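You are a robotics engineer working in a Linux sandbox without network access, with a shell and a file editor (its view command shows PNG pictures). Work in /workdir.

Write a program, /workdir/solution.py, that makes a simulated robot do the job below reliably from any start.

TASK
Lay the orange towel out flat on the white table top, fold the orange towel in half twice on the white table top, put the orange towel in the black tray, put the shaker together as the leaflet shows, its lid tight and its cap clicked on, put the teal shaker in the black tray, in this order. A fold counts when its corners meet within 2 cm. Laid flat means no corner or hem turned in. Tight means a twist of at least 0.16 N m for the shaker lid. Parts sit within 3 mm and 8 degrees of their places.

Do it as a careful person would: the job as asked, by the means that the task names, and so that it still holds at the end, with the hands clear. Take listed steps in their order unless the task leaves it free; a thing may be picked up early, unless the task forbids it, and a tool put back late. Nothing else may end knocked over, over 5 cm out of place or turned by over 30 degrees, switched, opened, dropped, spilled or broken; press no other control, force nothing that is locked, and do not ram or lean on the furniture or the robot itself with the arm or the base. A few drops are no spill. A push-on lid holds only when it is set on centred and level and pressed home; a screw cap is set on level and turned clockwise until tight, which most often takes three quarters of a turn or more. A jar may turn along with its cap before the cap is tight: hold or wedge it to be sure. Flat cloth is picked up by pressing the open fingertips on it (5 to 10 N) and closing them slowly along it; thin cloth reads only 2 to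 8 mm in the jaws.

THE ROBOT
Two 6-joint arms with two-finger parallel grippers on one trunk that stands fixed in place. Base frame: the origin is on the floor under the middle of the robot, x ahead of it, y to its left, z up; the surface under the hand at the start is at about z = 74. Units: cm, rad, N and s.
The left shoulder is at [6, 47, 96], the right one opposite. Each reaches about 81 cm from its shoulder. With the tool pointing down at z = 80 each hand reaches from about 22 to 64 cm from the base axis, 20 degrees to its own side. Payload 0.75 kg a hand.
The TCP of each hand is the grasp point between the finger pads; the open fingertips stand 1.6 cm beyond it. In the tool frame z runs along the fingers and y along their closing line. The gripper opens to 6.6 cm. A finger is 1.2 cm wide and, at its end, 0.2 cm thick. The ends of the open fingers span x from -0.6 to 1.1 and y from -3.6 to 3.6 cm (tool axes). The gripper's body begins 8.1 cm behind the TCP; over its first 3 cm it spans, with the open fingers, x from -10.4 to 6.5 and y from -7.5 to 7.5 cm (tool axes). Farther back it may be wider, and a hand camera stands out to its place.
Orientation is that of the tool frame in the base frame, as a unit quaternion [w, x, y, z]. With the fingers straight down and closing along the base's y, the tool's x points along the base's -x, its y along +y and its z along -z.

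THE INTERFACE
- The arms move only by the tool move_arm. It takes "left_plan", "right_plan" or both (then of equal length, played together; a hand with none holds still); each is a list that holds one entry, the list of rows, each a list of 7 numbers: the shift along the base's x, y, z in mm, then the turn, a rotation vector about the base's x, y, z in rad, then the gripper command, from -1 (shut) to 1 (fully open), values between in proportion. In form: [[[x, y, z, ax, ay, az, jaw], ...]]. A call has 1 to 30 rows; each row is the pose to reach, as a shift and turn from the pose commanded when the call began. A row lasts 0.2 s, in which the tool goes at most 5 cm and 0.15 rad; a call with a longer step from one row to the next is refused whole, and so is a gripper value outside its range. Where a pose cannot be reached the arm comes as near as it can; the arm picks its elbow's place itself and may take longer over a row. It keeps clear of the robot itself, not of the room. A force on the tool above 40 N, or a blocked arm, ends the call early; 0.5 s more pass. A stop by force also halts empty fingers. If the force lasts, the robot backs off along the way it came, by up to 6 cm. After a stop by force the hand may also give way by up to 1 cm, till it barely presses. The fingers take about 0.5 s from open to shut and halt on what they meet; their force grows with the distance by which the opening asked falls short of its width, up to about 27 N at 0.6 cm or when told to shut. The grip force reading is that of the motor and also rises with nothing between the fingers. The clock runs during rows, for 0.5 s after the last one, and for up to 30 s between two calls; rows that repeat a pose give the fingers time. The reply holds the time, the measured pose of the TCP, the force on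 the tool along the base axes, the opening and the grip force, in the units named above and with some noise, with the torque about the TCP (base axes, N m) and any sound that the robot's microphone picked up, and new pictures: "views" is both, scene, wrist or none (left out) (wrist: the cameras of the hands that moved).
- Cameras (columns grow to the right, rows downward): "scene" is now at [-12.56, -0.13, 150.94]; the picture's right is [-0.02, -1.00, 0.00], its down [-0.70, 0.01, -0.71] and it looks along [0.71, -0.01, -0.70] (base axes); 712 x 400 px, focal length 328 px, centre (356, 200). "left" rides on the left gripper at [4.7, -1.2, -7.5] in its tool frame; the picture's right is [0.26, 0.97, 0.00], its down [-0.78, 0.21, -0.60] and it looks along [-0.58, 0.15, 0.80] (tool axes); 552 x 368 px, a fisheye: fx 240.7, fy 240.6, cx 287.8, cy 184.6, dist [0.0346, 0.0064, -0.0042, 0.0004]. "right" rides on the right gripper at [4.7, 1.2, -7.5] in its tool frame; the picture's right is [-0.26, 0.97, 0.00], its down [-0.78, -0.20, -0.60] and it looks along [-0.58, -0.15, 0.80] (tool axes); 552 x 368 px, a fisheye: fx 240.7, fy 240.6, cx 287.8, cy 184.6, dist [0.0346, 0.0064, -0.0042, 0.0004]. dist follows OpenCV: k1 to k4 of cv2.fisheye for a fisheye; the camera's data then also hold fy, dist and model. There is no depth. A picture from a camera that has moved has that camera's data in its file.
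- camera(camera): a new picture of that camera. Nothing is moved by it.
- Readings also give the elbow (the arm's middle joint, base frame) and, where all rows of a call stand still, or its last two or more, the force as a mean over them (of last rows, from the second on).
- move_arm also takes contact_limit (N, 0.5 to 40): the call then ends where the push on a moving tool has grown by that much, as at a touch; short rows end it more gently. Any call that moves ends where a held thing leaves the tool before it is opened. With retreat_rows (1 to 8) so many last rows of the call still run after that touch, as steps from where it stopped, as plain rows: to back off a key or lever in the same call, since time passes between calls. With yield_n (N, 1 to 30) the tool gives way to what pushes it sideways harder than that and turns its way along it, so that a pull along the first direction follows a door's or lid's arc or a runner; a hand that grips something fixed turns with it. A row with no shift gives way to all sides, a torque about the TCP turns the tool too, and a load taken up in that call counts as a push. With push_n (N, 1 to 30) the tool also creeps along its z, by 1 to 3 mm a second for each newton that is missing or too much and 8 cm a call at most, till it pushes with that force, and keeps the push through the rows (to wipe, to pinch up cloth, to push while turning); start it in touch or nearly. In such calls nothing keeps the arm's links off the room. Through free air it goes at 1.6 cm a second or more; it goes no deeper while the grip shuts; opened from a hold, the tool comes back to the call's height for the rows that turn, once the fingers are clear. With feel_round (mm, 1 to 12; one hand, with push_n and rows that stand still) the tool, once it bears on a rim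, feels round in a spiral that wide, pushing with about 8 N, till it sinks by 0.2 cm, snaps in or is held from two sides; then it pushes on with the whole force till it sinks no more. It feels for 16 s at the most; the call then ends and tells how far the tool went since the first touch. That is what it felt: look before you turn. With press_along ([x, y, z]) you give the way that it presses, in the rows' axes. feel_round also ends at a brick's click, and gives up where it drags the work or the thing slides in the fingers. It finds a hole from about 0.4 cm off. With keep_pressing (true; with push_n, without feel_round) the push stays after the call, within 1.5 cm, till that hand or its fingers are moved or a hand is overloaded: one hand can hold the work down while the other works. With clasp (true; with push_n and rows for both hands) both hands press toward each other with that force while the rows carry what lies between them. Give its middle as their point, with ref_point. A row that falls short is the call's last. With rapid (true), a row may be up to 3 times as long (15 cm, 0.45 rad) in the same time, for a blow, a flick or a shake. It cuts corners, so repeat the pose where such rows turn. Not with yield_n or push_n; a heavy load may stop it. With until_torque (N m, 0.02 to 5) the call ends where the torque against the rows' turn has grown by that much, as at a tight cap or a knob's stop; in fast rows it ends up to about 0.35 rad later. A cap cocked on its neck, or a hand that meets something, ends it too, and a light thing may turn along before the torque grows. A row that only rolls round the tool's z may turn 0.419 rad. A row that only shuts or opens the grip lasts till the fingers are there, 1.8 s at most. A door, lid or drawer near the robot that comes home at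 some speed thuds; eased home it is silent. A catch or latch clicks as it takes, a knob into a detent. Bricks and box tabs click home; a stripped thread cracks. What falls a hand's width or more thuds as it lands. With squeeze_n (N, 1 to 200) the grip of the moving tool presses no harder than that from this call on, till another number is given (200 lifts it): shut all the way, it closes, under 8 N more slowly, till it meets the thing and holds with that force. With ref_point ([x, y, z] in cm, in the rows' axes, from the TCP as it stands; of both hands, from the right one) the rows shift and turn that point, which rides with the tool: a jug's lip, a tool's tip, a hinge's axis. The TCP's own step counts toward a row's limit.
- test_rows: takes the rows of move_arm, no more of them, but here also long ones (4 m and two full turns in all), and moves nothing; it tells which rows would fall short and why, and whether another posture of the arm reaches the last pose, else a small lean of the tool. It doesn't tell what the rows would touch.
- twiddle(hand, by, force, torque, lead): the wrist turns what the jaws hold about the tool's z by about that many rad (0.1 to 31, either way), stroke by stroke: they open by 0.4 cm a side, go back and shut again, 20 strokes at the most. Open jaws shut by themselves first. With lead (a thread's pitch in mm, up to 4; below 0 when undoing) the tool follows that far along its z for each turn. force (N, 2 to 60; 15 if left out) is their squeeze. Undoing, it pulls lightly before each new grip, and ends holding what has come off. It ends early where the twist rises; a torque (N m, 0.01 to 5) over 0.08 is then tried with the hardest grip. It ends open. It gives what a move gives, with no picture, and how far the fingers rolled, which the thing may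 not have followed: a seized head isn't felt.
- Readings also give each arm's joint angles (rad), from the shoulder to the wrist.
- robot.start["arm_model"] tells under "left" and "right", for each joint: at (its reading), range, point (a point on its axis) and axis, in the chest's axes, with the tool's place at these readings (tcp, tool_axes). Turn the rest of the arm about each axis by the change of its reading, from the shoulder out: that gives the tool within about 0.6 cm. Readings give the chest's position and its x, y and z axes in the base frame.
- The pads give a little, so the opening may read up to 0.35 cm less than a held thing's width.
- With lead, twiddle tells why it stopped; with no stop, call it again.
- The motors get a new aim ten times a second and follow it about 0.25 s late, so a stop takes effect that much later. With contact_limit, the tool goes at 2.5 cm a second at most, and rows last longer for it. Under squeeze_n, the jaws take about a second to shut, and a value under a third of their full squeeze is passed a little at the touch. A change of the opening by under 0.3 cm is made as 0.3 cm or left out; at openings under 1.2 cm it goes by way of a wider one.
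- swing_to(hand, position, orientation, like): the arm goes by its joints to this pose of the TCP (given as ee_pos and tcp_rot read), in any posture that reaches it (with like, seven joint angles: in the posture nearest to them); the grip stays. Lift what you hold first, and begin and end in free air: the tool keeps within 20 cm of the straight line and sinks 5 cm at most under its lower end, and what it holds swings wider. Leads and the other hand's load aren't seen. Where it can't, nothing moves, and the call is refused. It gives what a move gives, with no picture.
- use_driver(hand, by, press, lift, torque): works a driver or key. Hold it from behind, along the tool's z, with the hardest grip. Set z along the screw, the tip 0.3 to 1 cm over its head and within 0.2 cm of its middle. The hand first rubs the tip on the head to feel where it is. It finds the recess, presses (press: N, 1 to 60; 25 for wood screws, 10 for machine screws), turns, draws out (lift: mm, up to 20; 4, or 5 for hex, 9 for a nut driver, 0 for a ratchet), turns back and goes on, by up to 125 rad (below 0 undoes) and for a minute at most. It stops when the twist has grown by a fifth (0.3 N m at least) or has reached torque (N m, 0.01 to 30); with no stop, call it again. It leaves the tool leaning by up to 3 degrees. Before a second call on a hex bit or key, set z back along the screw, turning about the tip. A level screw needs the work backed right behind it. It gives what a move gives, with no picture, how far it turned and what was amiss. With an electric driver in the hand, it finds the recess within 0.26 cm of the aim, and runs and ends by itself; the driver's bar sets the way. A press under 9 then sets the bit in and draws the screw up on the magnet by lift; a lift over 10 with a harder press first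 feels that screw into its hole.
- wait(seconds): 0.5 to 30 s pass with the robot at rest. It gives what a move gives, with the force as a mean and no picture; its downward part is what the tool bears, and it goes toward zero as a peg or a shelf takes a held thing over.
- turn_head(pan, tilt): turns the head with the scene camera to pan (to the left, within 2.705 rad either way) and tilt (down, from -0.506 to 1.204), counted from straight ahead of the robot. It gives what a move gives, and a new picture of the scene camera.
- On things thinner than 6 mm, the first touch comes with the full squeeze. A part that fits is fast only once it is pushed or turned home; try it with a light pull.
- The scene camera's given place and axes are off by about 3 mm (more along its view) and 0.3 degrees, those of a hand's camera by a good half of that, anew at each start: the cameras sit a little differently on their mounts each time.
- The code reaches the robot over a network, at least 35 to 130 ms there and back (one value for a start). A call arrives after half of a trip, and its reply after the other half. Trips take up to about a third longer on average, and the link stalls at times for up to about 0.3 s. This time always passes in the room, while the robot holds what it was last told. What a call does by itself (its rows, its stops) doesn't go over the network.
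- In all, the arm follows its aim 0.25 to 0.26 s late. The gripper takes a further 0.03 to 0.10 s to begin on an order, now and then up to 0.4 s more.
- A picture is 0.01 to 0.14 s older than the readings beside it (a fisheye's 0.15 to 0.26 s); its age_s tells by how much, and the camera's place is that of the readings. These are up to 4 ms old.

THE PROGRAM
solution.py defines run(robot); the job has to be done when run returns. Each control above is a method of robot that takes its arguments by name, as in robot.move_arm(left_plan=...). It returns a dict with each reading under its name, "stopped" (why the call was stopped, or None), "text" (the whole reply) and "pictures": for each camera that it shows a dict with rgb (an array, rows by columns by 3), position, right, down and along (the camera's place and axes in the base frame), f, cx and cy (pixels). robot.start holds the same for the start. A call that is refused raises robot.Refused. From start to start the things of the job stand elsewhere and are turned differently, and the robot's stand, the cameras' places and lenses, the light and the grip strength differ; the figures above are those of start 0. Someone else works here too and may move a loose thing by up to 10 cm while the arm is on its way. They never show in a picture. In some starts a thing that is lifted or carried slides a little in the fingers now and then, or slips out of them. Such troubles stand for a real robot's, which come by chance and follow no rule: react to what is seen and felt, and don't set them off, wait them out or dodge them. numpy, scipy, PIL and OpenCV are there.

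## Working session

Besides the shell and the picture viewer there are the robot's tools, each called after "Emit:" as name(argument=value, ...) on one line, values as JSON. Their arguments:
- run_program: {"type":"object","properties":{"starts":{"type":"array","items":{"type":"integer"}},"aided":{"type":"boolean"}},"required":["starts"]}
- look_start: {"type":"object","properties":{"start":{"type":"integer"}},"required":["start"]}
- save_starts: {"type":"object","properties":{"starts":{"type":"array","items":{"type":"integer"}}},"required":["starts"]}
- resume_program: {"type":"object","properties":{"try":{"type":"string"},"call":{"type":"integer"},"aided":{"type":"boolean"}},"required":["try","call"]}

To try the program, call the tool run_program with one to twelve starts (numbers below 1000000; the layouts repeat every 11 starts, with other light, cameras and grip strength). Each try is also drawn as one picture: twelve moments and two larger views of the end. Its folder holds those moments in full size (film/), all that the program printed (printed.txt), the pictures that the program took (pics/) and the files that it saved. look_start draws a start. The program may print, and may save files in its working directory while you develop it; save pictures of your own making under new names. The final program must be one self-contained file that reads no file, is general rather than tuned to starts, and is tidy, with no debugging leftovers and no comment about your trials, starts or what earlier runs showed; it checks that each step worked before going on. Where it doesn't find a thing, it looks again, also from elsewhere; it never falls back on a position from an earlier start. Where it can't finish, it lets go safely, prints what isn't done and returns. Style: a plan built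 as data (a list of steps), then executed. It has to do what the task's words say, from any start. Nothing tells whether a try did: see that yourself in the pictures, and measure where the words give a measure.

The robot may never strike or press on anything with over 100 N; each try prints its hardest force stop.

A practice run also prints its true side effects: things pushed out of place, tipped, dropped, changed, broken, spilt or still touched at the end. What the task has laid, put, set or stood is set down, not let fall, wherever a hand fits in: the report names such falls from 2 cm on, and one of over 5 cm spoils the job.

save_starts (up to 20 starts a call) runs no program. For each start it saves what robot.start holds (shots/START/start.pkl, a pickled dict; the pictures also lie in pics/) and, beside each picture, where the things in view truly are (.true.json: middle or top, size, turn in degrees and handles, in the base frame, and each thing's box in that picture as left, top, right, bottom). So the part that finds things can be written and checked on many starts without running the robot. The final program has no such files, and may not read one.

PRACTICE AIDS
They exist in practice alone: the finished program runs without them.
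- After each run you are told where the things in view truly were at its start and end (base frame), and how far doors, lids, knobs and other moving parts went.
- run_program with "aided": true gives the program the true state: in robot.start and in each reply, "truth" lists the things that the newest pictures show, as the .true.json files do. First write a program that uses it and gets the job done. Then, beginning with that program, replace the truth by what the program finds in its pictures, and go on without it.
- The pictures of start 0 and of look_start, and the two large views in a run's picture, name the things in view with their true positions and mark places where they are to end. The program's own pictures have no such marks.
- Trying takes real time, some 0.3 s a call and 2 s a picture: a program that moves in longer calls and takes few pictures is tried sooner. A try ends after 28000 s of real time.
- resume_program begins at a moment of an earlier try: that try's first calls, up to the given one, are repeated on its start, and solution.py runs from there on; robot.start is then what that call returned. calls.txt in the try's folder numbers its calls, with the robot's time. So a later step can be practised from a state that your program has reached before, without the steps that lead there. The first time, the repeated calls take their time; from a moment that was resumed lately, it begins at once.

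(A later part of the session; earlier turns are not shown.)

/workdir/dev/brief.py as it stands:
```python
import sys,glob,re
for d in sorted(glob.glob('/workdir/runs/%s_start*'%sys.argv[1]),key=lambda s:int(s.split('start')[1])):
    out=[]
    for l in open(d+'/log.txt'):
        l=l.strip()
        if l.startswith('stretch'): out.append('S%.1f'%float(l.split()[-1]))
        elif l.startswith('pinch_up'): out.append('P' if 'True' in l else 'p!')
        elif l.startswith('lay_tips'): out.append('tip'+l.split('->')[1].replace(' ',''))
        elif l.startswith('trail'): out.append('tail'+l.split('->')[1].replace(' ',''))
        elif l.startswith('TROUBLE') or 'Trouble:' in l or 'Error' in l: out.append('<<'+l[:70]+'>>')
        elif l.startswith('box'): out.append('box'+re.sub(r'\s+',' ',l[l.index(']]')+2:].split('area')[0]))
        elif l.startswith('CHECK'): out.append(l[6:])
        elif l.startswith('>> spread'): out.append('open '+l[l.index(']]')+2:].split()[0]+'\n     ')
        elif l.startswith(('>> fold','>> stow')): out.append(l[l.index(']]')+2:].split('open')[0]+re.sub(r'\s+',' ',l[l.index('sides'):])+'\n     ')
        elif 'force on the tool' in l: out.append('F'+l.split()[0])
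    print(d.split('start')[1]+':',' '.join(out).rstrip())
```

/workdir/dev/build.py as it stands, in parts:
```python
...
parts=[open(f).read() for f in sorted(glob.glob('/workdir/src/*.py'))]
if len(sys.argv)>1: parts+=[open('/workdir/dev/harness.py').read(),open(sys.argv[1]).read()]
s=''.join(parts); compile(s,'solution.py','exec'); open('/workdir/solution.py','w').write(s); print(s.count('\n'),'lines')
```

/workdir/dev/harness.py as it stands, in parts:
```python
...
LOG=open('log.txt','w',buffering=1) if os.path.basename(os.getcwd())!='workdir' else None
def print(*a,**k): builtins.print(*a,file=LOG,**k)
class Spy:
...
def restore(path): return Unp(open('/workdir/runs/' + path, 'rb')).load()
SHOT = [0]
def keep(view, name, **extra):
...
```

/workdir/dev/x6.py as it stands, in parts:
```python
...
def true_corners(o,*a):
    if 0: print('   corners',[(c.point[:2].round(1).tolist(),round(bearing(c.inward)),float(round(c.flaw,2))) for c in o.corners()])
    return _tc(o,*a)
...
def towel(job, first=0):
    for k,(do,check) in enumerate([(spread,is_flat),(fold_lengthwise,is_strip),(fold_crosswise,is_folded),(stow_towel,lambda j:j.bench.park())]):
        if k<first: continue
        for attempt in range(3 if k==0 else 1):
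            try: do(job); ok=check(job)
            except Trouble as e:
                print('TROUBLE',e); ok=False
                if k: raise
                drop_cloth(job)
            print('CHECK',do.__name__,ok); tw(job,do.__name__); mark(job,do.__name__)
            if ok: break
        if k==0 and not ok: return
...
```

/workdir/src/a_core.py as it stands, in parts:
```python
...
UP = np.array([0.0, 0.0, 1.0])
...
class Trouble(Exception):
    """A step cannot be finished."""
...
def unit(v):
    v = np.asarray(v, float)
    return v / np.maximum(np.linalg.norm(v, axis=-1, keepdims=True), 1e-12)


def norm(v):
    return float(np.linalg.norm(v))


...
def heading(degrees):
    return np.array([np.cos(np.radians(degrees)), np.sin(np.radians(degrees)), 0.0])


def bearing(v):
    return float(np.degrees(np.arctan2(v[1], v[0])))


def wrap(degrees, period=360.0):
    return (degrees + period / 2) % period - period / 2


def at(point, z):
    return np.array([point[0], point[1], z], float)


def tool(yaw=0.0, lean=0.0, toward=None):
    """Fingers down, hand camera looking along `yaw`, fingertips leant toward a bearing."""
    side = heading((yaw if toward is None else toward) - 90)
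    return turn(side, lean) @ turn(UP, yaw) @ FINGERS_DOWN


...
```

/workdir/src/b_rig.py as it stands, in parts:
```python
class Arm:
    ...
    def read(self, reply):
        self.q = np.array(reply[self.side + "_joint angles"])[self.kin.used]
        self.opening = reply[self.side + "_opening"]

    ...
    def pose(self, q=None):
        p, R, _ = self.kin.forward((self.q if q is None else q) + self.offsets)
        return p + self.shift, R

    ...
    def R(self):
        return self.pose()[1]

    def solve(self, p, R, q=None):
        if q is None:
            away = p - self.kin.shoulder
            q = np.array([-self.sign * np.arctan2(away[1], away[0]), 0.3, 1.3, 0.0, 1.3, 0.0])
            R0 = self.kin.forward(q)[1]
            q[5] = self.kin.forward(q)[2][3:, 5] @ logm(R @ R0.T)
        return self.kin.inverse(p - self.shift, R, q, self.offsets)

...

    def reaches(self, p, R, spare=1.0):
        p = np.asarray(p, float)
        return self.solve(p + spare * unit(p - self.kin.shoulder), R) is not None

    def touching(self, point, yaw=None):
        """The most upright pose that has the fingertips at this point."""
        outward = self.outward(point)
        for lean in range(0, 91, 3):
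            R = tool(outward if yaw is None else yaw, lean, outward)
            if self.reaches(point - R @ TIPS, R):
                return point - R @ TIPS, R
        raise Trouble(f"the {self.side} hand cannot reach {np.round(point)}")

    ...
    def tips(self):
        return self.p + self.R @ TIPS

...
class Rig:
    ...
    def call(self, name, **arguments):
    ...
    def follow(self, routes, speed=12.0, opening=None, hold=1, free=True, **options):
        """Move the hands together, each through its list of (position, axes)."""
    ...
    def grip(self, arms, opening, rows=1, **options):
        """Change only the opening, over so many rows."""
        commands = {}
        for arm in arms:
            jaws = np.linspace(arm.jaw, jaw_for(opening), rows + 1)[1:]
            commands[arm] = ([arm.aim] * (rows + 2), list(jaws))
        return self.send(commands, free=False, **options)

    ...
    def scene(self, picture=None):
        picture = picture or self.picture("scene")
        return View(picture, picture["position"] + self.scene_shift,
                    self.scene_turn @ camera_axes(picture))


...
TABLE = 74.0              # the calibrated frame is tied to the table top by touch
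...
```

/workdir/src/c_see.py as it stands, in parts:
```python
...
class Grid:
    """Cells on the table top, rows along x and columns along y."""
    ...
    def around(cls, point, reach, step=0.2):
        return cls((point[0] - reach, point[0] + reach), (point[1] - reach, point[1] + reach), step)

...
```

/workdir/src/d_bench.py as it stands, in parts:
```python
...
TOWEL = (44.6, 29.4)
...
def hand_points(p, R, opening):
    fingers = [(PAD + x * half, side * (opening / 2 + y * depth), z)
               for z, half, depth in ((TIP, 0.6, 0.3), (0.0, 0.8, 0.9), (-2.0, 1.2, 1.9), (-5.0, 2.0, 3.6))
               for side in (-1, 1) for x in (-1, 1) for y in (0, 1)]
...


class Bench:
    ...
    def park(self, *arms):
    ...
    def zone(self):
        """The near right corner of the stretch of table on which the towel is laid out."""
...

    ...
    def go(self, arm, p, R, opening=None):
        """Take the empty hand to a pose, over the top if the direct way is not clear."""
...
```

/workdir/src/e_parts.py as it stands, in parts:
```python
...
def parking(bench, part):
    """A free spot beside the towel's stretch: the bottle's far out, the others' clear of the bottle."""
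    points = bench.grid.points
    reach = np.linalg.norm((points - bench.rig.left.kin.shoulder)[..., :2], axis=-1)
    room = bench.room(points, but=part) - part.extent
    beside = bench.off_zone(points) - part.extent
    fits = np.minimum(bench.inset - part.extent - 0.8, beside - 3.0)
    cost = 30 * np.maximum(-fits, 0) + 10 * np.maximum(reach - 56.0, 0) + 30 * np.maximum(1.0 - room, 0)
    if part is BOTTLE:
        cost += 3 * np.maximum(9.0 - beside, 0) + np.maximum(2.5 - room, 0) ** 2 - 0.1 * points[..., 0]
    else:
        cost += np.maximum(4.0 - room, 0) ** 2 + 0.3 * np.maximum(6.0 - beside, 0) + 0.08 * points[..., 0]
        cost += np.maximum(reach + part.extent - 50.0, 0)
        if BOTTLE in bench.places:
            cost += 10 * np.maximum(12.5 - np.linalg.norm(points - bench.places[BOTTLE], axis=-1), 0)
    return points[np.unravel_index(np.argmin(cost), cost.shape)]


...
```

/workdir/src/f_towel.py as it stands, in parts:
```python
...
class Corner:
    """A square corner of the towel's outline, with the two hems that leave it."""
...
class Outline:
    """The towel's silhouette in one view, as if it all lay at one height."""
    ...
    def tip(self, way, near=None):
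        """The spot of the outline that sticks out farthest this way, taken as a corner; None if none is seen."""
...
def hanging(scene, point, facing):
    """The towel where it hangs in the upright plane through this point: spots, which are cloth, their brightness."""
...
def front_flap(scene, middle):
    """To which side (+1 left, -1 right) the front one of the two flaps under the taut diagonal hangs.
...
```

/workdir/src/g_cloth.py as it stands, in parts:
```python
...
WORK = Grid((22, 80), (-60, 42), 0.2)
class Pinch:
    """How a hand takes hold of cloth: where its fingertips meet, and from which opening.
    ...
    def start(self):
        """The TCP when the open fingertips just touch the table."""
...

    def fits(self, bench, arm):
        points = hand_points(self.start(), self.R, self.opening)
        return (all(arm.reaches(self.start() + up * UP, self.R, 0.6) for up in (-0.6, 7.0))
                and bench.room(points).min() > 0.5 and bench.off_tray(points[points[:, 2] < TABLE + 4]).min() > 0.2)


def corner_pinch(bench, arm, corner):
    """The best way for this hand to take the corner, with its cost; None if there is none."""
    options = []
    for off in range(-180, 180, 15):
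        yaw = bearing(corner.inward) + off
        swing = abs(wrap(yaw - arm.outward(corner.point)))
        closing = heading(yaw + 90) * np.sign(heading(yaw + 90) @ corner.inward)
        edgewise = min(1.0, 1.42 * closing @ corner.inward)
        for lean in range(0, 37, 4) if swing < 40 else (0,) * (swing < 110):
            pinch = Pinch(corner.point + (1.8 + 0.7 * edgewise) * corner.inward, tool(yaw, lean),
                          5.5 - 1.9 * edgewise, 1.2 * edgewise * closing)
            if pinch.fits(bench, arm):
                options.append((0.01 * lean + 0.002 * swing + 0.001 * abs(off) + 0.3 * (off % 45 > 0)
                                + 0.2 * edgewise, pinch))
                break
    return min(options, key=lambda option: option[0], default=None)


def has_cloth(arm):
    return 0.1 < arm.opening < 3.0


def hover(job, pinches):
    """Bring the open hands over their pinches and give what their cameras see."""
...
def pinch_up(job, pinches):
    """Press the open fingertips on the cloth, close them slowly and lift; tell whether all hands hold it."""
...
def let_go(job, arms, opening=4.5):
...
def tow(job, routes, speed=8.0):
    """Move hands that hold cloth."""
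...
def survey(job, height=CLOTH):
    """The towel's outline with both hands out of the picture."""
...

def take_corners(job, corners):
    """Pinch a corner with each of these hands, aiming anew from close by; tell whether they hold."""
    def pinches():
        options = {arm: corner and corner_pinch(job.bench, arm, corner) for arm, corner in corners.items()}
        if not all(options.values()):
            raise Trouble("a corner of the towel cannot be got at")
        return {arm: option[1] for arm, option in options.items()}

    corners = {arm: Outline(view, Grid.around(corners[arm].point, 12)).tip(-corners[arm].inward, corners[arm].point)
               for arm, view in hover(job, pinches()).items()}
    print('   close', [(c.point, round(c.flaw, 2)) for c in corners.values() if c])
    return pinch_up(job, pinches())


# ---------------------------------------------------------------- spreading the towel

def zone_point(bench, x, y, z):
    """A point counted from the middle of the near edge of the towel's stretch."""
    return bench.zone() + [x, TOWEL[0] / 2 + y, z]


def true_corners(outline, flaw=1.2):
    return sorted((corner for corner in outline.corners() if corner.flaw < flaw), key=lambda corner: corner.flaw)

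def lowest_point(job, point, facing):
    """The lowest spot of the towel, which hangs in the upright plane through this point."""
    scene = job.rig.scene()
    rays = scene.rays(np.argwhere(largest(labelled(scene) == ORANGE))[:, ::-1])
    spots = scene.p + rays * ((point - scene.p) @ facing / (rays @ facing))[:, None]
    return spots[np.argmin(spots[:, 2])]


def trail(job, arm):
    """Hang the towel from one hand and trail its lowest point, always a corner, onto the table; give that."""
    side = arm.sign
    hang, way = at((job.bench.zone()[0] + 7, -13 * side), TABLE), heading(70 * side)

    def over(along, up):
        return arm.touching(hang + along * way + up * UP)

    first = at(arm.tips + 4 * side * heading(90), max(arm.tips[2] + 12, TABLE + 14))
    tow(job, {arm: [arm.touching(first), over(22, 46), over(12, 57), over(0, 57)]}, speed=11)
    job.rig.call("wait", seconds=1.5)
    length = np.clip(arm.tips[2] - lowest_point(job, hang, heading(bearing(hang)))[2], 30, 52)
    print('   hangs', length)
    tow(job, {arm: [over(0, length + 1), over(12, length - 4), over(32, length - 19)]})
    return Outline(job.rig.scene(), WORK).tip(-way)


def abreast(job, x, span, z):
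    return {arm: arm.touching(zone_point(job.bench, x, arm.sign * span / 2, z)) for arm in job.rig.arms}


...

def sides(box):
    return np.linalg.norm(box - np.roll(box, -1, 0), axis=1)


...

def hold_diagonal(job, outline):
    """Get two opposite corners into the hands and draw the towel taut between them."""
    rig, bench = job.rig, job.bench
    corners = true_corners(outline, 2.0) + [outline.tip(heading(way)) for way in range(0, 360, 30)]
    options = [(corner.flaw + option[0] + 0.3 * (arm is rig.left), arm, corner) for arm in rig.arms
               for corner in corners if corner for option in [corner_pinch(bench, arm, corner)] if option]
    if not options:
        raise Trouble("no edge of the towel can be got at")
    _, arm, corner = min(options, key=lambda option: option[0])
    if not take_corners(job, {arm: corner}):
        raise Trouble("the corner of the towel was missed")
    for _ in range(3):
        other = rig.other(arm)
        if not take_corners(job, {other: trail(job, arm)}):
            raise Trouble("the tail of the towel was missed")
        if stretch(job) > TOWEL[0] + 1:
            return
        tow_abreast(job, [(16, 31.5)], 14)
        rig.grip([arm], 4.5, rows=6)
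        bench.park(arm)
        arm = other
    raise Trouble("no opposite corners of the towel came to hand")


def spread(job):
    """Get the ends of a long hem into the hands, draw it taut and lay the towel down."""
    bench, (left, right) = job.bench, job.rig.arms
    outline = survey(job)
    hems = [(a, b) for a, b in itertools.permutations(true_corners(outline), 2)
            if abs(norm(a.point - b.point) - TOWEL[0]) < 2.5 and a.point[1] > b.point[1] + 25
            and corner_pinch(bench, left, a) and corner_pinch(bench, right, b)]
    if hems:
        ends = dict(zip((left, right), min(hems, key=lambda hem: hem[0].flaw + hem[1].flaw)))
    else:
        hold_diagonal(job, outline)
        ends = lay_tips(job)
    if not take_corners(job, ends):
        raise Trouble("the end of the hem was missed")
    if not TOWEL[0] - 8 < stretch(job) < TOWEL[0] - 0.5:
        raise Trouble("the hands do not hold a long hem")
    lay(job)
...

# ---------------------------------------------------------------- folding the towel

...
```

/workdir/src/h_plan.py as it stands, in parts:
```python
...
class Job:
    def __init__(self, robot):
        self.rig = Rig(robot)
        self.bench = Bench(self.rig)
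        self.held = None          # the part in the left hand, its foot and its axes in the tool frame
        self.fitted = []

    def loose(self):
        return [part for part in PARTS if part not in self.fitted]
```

View /workdir/tmp/m.png

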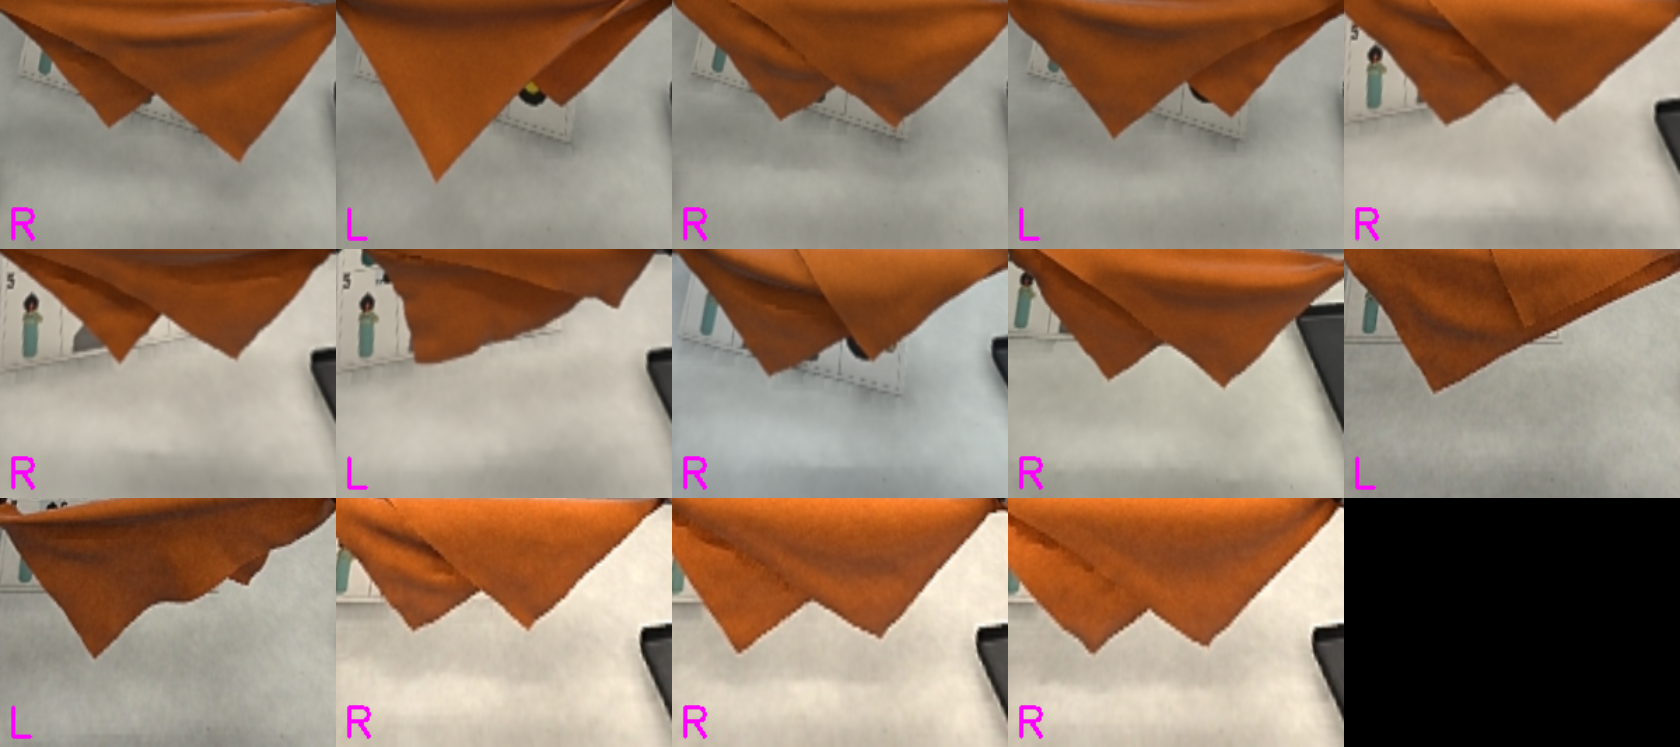

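```bash
cd /workdir && python3 - <<'E'
s=open('src/b_rig.py').read()
old=s[s.index("    def reaches(self"):s.index("    def touching(self")]
new='''    def reaches(self, p, R, spare=1.0):
        """Whether the arm gets there with this much to spare, and without a straight wrist."""
        p = np.asarray(p, float)
        q = self.solve(p + spare * unit(p - self.kin.shoulder), R)
        return q is not None and abs(q[4]) > 0.22

'''
open('src/b_rig.py','w').write(s.replace(old,new))

s=open('src/e_parts.py').read()
s=s.replace("10 * np.maximum(reach - 56.0, 0)","1000 * (reach > 55.0)")
open('src/e_parts.py','w').write(s)

s=open('src/h_plan.py').read()
s=s.replace("        self.fitted = []\n","        self.fitted = []\n        self.twists = {}          # arm: how far its hand is turned against the corner that it holds\n        self.last_way = 0         # the towel was last laid toward the robot (-1) or away from it (+1)\n")
open('src/h_plan.py','w').write(s)

s=open('src/g_cloth.py').read()
old=s[s.index("def corner_pinch("):s.index("def has_cloth(")]
new='''def corner_pinch(bench, arm, corner):
    """The best way for this hand to take the corner, with its cost; None if there is none."""
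    options, outward = [], arm.outward(corner.point)
    for off in range(-180, 180, 15):
        yaw = bearing(corner.inward) + off
        swing = abs(wrap(yaw - outward))
        closing = heading(yaw + 90) * np.sign(heading(yaw + 90) @ corner.inward)
        edgewise = min(1.0, 1.42 * closing @ corner.inward)
        for lean in range(0, 37 if swing < 40 else 13, 4) if swing < 150 else ():
            pinch = Pinch(corner.point + (1.8 + 0.7 * edgewise) * corner.inward,
                          tool(yaw, lean, yaw + 180 * (swing > 90)), 5.5 - 1.9 * edgewise, 1.2 * edgewise * closing)
            if pinch.fits(bench, arm):
                options.append((0.01 * lean + 0.001 * swing + 0.001 * abs(off) + 0.3 * (off % 45 > 0) + 0.3 * edgewise
                                + 0.1 * max(pinch.overhang(bench), 0), pinch))
                break
    return min(options, key=lambda option: option[0], default=None)


'''
s=s.replace(old,new)
s=s.replace('''    def fits(self, bench, arm):''','''    def overhang(self, bench):
        """How far the hand stands out behind the towel's stretch, where the leaflet leans back."""
        points = hand_points(self.start(), self.R, self.opening) - bench.zone()
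        return (points[:, 0] - 0.3 * points[:, 2]).max() - TOWEL[1] - 2.5

    def fits(self, bench, arm):''')
old=s[s.index("def take_corners(job, corners):"):s.index("# ---------------------------------------------------------------- spreading")]
new='''def take_corners(job, corners):
    """Pinch a corner with each of these hands, aiming anew from close by."""
    def pinches():
        options = {arm: corner and corner_pinch(job.bench, arm, corner) for arm, corner in corners.items()}
        if not all(options.values()):
            raise Trouble("a corner of the towel cannot be got at")
        return {arm: option[1] for arm, option in options.items()}

    for _ in range(3):
        corners = {arm: Outline(view, Grid.around(corners[arm].point, 12)).tip(-corners[arm].inward, corners[arm].point)
                   for arm, view in hover(job, pinches()).items()}
        pinch_up(job, pinches())
        for arm, corner in corners.items():
            job.twists[arm] = wrap(bearing(-arm.R[:, 0]) - bearing(corner.inward))
        print('   close', [(c.point, round(c.flaw, 2), round(job.twists[a]), a.opening) for a, c in corners.items()])
        corners = {arm: corner for arm, corner in corners.items() if not has_cloth(arm)}
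        if not corners:
            return
    raise Trouble("a corner of the towel was missed")


'''
s=s.replace(old,new)
old=s[s.index("def lowest_point("):s.index("def trail(")]
s=s.replace(old,"")
old=s[s.index("    length = np.clip(arm.tips[2] - lowest_point"):s.index("    tow(job, {arm: [over(0, length + 1)")]
new='''    spots, cloth, _ = hanging(job.rig.scene(), arm.tips, heading(bearing(hang)))
    length = np.clip(arm.tips[2] - spots[cloth][:, 2].min(initial=arm.tips[2]), 30, 52)
    print('   hangs', length)
'''
s=s.replace(old,new)
old=s[s.index("def abreast(job"):s.index("def sides(box):")]
new='''def abreast(job, x, z, span, way):
    """Poses side by side, each hand turned as its corner will lie: the cloth beyond (-1), between (0) or before them."""
    poses = {}
    for arm in job.rig.arms:
        point = zone_point(job.bench, x, arm.sign * span / 2, z)
        swing = wrap(job.twists[arm] - arm.sign * (90 + 45 * way) - arm.outward(point))
        poses[arm] = arm.touching(point, arm.outward(point) + np.clip(swing, -150, 150))
    return poses


def tow_abreast(job, places, span, way, speed=8.0):
    poses = [abreast(job, x, z, span, way) for x, z in places]
    tow(job, {arm: [pose[arm] for pose in poses] for arm in job.rig.arms}, speed)


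def stretch(job, way):
    """Lift the towel with both hands and part them until it is taut; give how far apart they then are."""
    left, right = job.rig.arms
    tow(job, {arm: [(arm.p + max(TABLE + 9 - arm.tips[2], 0) * UP, arm.R)] for arm in job.rig.arms})
    apart = norm((left.tips - right.tips)[:2])
    for span in (26.0, 29.0, 32.0, 35.0, 37.5, 39.5, 41.0, 42.5, 44.0, 46.5, 49.0, 51.0, 52.5):
        if span > min(apart - 3, 37):
            tow_abreast(job, [(18, 31.5)], span, way)
            apart = norm(left.tips - right.tips)
            if apart < span - 0.9:
                break
    return apart


def lay_tips(job):
    """Trail the two corners that hang from the taut diagonal onto the table, the nearer one on top.

    That corner ends a long hem from the farther hand, so the other hand lets go to take it.
    """
    left, right = job.rig.arms
    middle, span = (left.tips + right.tips) / 2, norm(left.tips - right.tips) - 0.5
    job.rig.call("wait", seconds=1.5)
    arm = left if front_flap(job.rig.scene(), middle) > 0 else right
    tow_abreast(job, [(-3.0, 30.0)], span, 0)
    job.rig.call("wait", seconds=1.0)
    tow_abreast(job, [(-2.5, 25.0), (7.0, 20.5), (20.0, 13.5)], span, 0)
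    tow(job, {arm: [arm.touching(zone_point(job.bench, 27.0, 18.0 * arm.sign, 2.5), -90 * arm.sign)]}, speed=6)
    let_go(job, [arm])
    job.bench.park(arm)
    return {arm: Outline(job.rig.scene(), WORK).tip(heading(180 - 25 * arm.sign))}


def lay(job, way):
    """Touch the lower hem down and draw the held one on over it, toward the robot (-1) or away from it (+1)."""
    span = norm(job.rig.left.tips - job.rig.right.tips) - 0.3
    inside = (TOWEL[0] - span) / 2
    length = TOWEL[1] - inside
    end = inside - 0.8 if way < 0 else length - 0.3
    touch = end - way * (length + 3.0)
    tow_abreast(job, [(touch - 4 * way, length + 4)], span, way, speed=7)
    job.rig.call("wait", seconds=1.5)
    tow_abreast(job, [(touch - 4 * way, length + 2), (touch + 9 * way, length - 4), (end - 4 * way, 2.8),
                      (end, 1.0)], span, way)
    let_go(job, job.rig.arms)
    job.last_way = way


'''
s=s.replace(old,new)
old=s[s.index("def hold_diagonal(job"):s.index("# ---------------------------------------------------------------- folding")]
new='''def hold_diagonal(job, outline):
    """Get two opposite corners into the hands and draw the towel taut between them."""
    rig, bench = job.rig, job.bench
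    corners = true_corners(outline, 2.0) + [outline.tip(heading(way)) for way in range(0, 360, 30)]
    options = [(corner.flaw + option[0] + 0.3 * (arm is rig.left), arm, corner) for arm in rig.arms
               for corner in corners if corner for option in [corner_pinch(bench, arm, corner)] if option]
    if not options:
        raise Trouble("no edge of the towel can be got at")
    _, arm, corner = min(options, key=lambda option: option[0])
    take_corners(job, {arm: corner})
    for _ in range(3):
        other = rig.other(arm)
        take_corners(job, {other: trail(job, arm)})
        if stretch(job, 0) > np.hypot(*TOWEL) - 4.5:
            return
        tow_abreast(job, [(14, 31.5)], 24, 0)
        rig.grip([arm], 4.5, rows=6)
        bench.park(arm)
        arm = other
    raise Trouble("no opposite corners of the towel came to hand")


def spread(job):
    """Get the ends of a long hem into the hands, draw it taut and lay the towel down.

    The face that is up as the corners are taken has to come up again, which sets the way of laying.
    """
    bench, (left, right) = job.bench, job.rig.arms
    outline = survey(job)
    hems = [(a.flaw + b.flaw + 1.5 * (way == job.last_way), way, {left: a, right: b})
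            for a, b in itertools.permutations(true_corners(outline), 2) for way in (-1, 1)
            if abs(norm(a.point - b.point) - TOWEL[0]) < 2.0 and a.point[1] > b.point[1] + 35
            and min(-way * a.inward[0], -way * b.inward[0]) > 0.3
            and corner_pinch(bench, left, a) and corner_pinch(bench, right, b)]
    if hems:
        _, way, ends = min(hems, key=lambda hem: hem[0])
    else:
        hold_diagonal(job, outline)
        way, ends = -1, lay_tips(job)
    print('way', way)
    take_corners(job, ends)
    if not TOWEL[0] - 9 < stretch(job, way) < TOWEL[0] - 1:
        raise Trouble("the hands do not hold a long hem")
    lay(job, way)


def drop_cloth(job):
    """Lower whatever cloth the hands hold onto the table and let it go."""
    arms = [arm for arm in job.rig.arms if has_cloth(arm)]
    high = [arm for arm in arms if arm.tips[2] > TABLE + 6]
    if high:
        job.rig.follow({arm: [arm.touching(zone_point(job.bench, x, 12 * arm.sign * (len(arms) - 1), z))
                              for x, z in ((22, min(arm.tips[2] - TABLE, 25)), (6, 3))] for arm in high}, speed=8)
    if arms:
        let_go(job, arms)


'''
s=s.replace(old,new)
open('src/g_cloth.py','w').write(s)
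s=open('dev/x6.py').read()
s=s.replace("range(3 if k==0 else 1)","range(4 if k==0 else 1)")
open('dev/x6.py','w').write(s)
s=open('dev/brief.py').read()
s=s.replace("        elif l.startswith('trail')","        elif l.startswith('way'): out.append(l.replace(' ',''))\n        elif l.startswith('trail')")
open('dev/brief.py','w').write(s)
E
cat > tmp/t2.py <<'E'
import sys; sys.path.insert(0,'dev')
from lib import *
exec(open('dev/harness.py').read().split("SHOT = [0]")[0].replace("def print(*a,**k): builtins.print(*a,file=LOG,**k)",""))
job,n=restore('026_start0/ck_room.pkl'); L,Rr=job.rig.arms; b=job.bench; job.twists={L:0,Rr:0}
print(b.zone())
for arm,pt,inw in ((L,(57.7,19.6),-135),(Rr,(57.7,-25),135),(L,(28.3,19.6),-45),(Rr,(28.3,-25),45),(Rr,(56.4,-2),41),(Rr,(39,-5),14),(L,(42,4),-20),(L,(41,13),-80),(L,(59,18),-135)):
    t=time.time(); o=corner_pinch(b,arm,Corner(at(pt,74),[heading(inw-45),heading(inw+45)],0))
    print(arm.side,pt,inw,'cost %.2f'%o[0],'twist %.0f'%wrap(bearing(-o[1].R[:,0])-inw),'lean %.0f'%np.degrees(np.arccos(-o[1].R[2,2])),'over %.1f'%o[1].overhang(b),'%.2fs'%(time.time()-t))
for way,places,span in ((-1,[(18,31.5),(35.5,31),(35.5,29),(22,23),(5.5,2.8),(1.5,1)],40),(1,[(18,31.5),(-7.5,31),(-7.5,29),(5.5,23),(23,2.8),(27,1)],40),(0,[(18,31.5),(-3,30),(-2.5,25),(20,13.5)],52)):
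    for x,z in places:
        ps=abreast(job,x,z,span,way); print(way,x,z,[(a.solve(*ps[a]).round(1).tolist(),round(np.degrees(np.arccos(-ps[a][1][2,2])))) for a in ps])
E
python3 tmp/t2.py
```

```text
[ 29.5  -25.25  74.  ]
left (57.7, 19.6) -135 cost 0.29 twist 0 lean 0 over 1.8 0.20s
right (57.7, -25) 135 cost 0.30 twist 0 lean 0 over 1.8 0.17s
left (28.3, 19.6) -45 cost 0.01 twist 0 lean 0 over -21.9 0.17s
right (28.3, -25) 45 cost 0.00 twist 0 lean 0 over -21.9 0.17s
right (56.4, -2) 41 cost 0.36 twist 0 lean 36 over -0.9 1.41s
right (39, -5) 14 cost 0.04 twist 0 lean 0 over -11.4 0.17s
left (42, 4) -20 cost 0.03 twist 0 lean 0 over -8.0 0.18s
left (41, 13) -80 cost 0.04 twist 0 lean 0 over -13.8 0.17s
left (59, 18) -135 cost 0.72 twist -30 lean 4 over 0.0 0.70s
-1 18 31.5 [([0.6, 0.5, 0.8, 0.0, 1.8, -0.1], 6), ([0.5, 0.5, 0.8, -0.0, 1.8, -0.2], 0)]
-1 35.5 31 [([0.5, 0.7, 0.7, 0.0, 1.1, -0.3], 39), ([0.4, 0.7, 0.7, -0.0, 1.2, -0.4], 33)]
-1 35.5 29 [([0.5, 0.7, 0.8, 0.0, 1.0, -0.3], 39), ([0.4, 0.6, 0.8, -0.0, 1.1, -0.4], 33)]
-1 22 23 [([0.6, 0.7, 0.8, 0.0, 1.7, -0.2], 3), ([0.5, 0.6, 0.9, -0.0, 1.6, -0.3], 0)]
-1 5.5 2.8 [([0.8, 0.5, 1.8, 0.0, 0.8, 0.0], 0), ([0.7, 0.4, 2.0, -0.0, 0.7, -0.1], 0)]
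-1 1.5 1 [([0.9, 0.5, 1.9, 0.0, 0.7, 0.1], 0), ([0.8, 0.4, 2.1, -0.0, 0.6, 0.0], 0)]
1 18 31.5 [([0.6, 0.5, 0.8, 0.0, 1.7, -1.7], 6), ([0.6, 0.5, 0.9, -0.0, 1.8, -1.8], 0)]
1 -7.5 31 [([1.1, -0.1, 1.6, 0.0, 1.6, -1.3], 0), ([1.0, -0.2, 1.8, -0.0, 1.6, -1.3], 0)]
1 -7.5 29 [([1.1, -0.1, 1.7, 0.0, 1.5, -1.3], 0), ([1.0, -0.2, 1.9, -0.0, 1.5, -1.3], 0)]
1 5.5 23 [([0.8, 0.2, 1.5, 0.0, 1.4, -1.5], 0), ([0.7, 0.1, 1.7, -0.0, 1.3, -1.6], 0)]
1 23 2.8 [([0.6, 0.9, 1.0, 0.0, 1.2, -1.8], 0), ([0.5, 0.8, 1.3, -0.0, 1.1, -1.8], 0)]
1 27 1 [([0.5, 1.1, 0.7, 0.0, 1.3, -1.8], 0), ([0.5, 1.0, 1.0, -0.0, 1.2, -1.9], 0)]
0 18 31.5 [([0.5, 0.5, 0.9, 0.0, 1.8, -1.0], 0), ([0.4, 0.4, 1.1, -0.0, 1.7, -1.1], 0)]
0 -3 30 [([0.9, -0.1, 1.7, 0.0, 1.6, -0.7], 0), ([0.8, -0.3, 1.9, -0.0, 1.5, -0.8], 0)]
0 -2.5 25 [([0.8, -0.1, 1.9, 0.0, 1.4, -0.7], 0), ([0.7, -0.2, 2.0, -0.0, 1.4, -0.8], 0)]
0 20 13.5 [([0.5, 0.6, 1.3, 0.0, 1.3, -1.0], 0), ([0.4, 0.5, 1.5, -0.0, 1.2, -1.1], 0)]
```

```bash
cd /workdir; wc -l src/*.py dev/*.py; ls
```

```text
   166 src/a_core.py
   351 src/b_rig.py
   222 src/c_see.py
   187 src/d_bench.py
   196 src/e_parts.py
   141 src/f_towel.py
   397 src/g_cloth.py
    15 src/h_plan.py
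    35 dev/base0.py
    62 dev/base1.py
    17 dev/brief.py
     4 dev/build.py
    13 dev/cam0.py
    19 dev/dry.py
    59 dev/harness.py
     7 dev/last.py
    23 dev/lib.py
    20 dev/mos.py
     8 dev/pairs.py
     5 dev/show.py
    52 dev/tw.py
    41 dev/x1.py
    19 dev/x2.py
    11 dev/x3.py
     6 dev/x4.py
    81 dev/x5.py
    40 dev/x6.py
  2197 total
dev
pics
runs
shots
solution.py
src
start0
tmp
```

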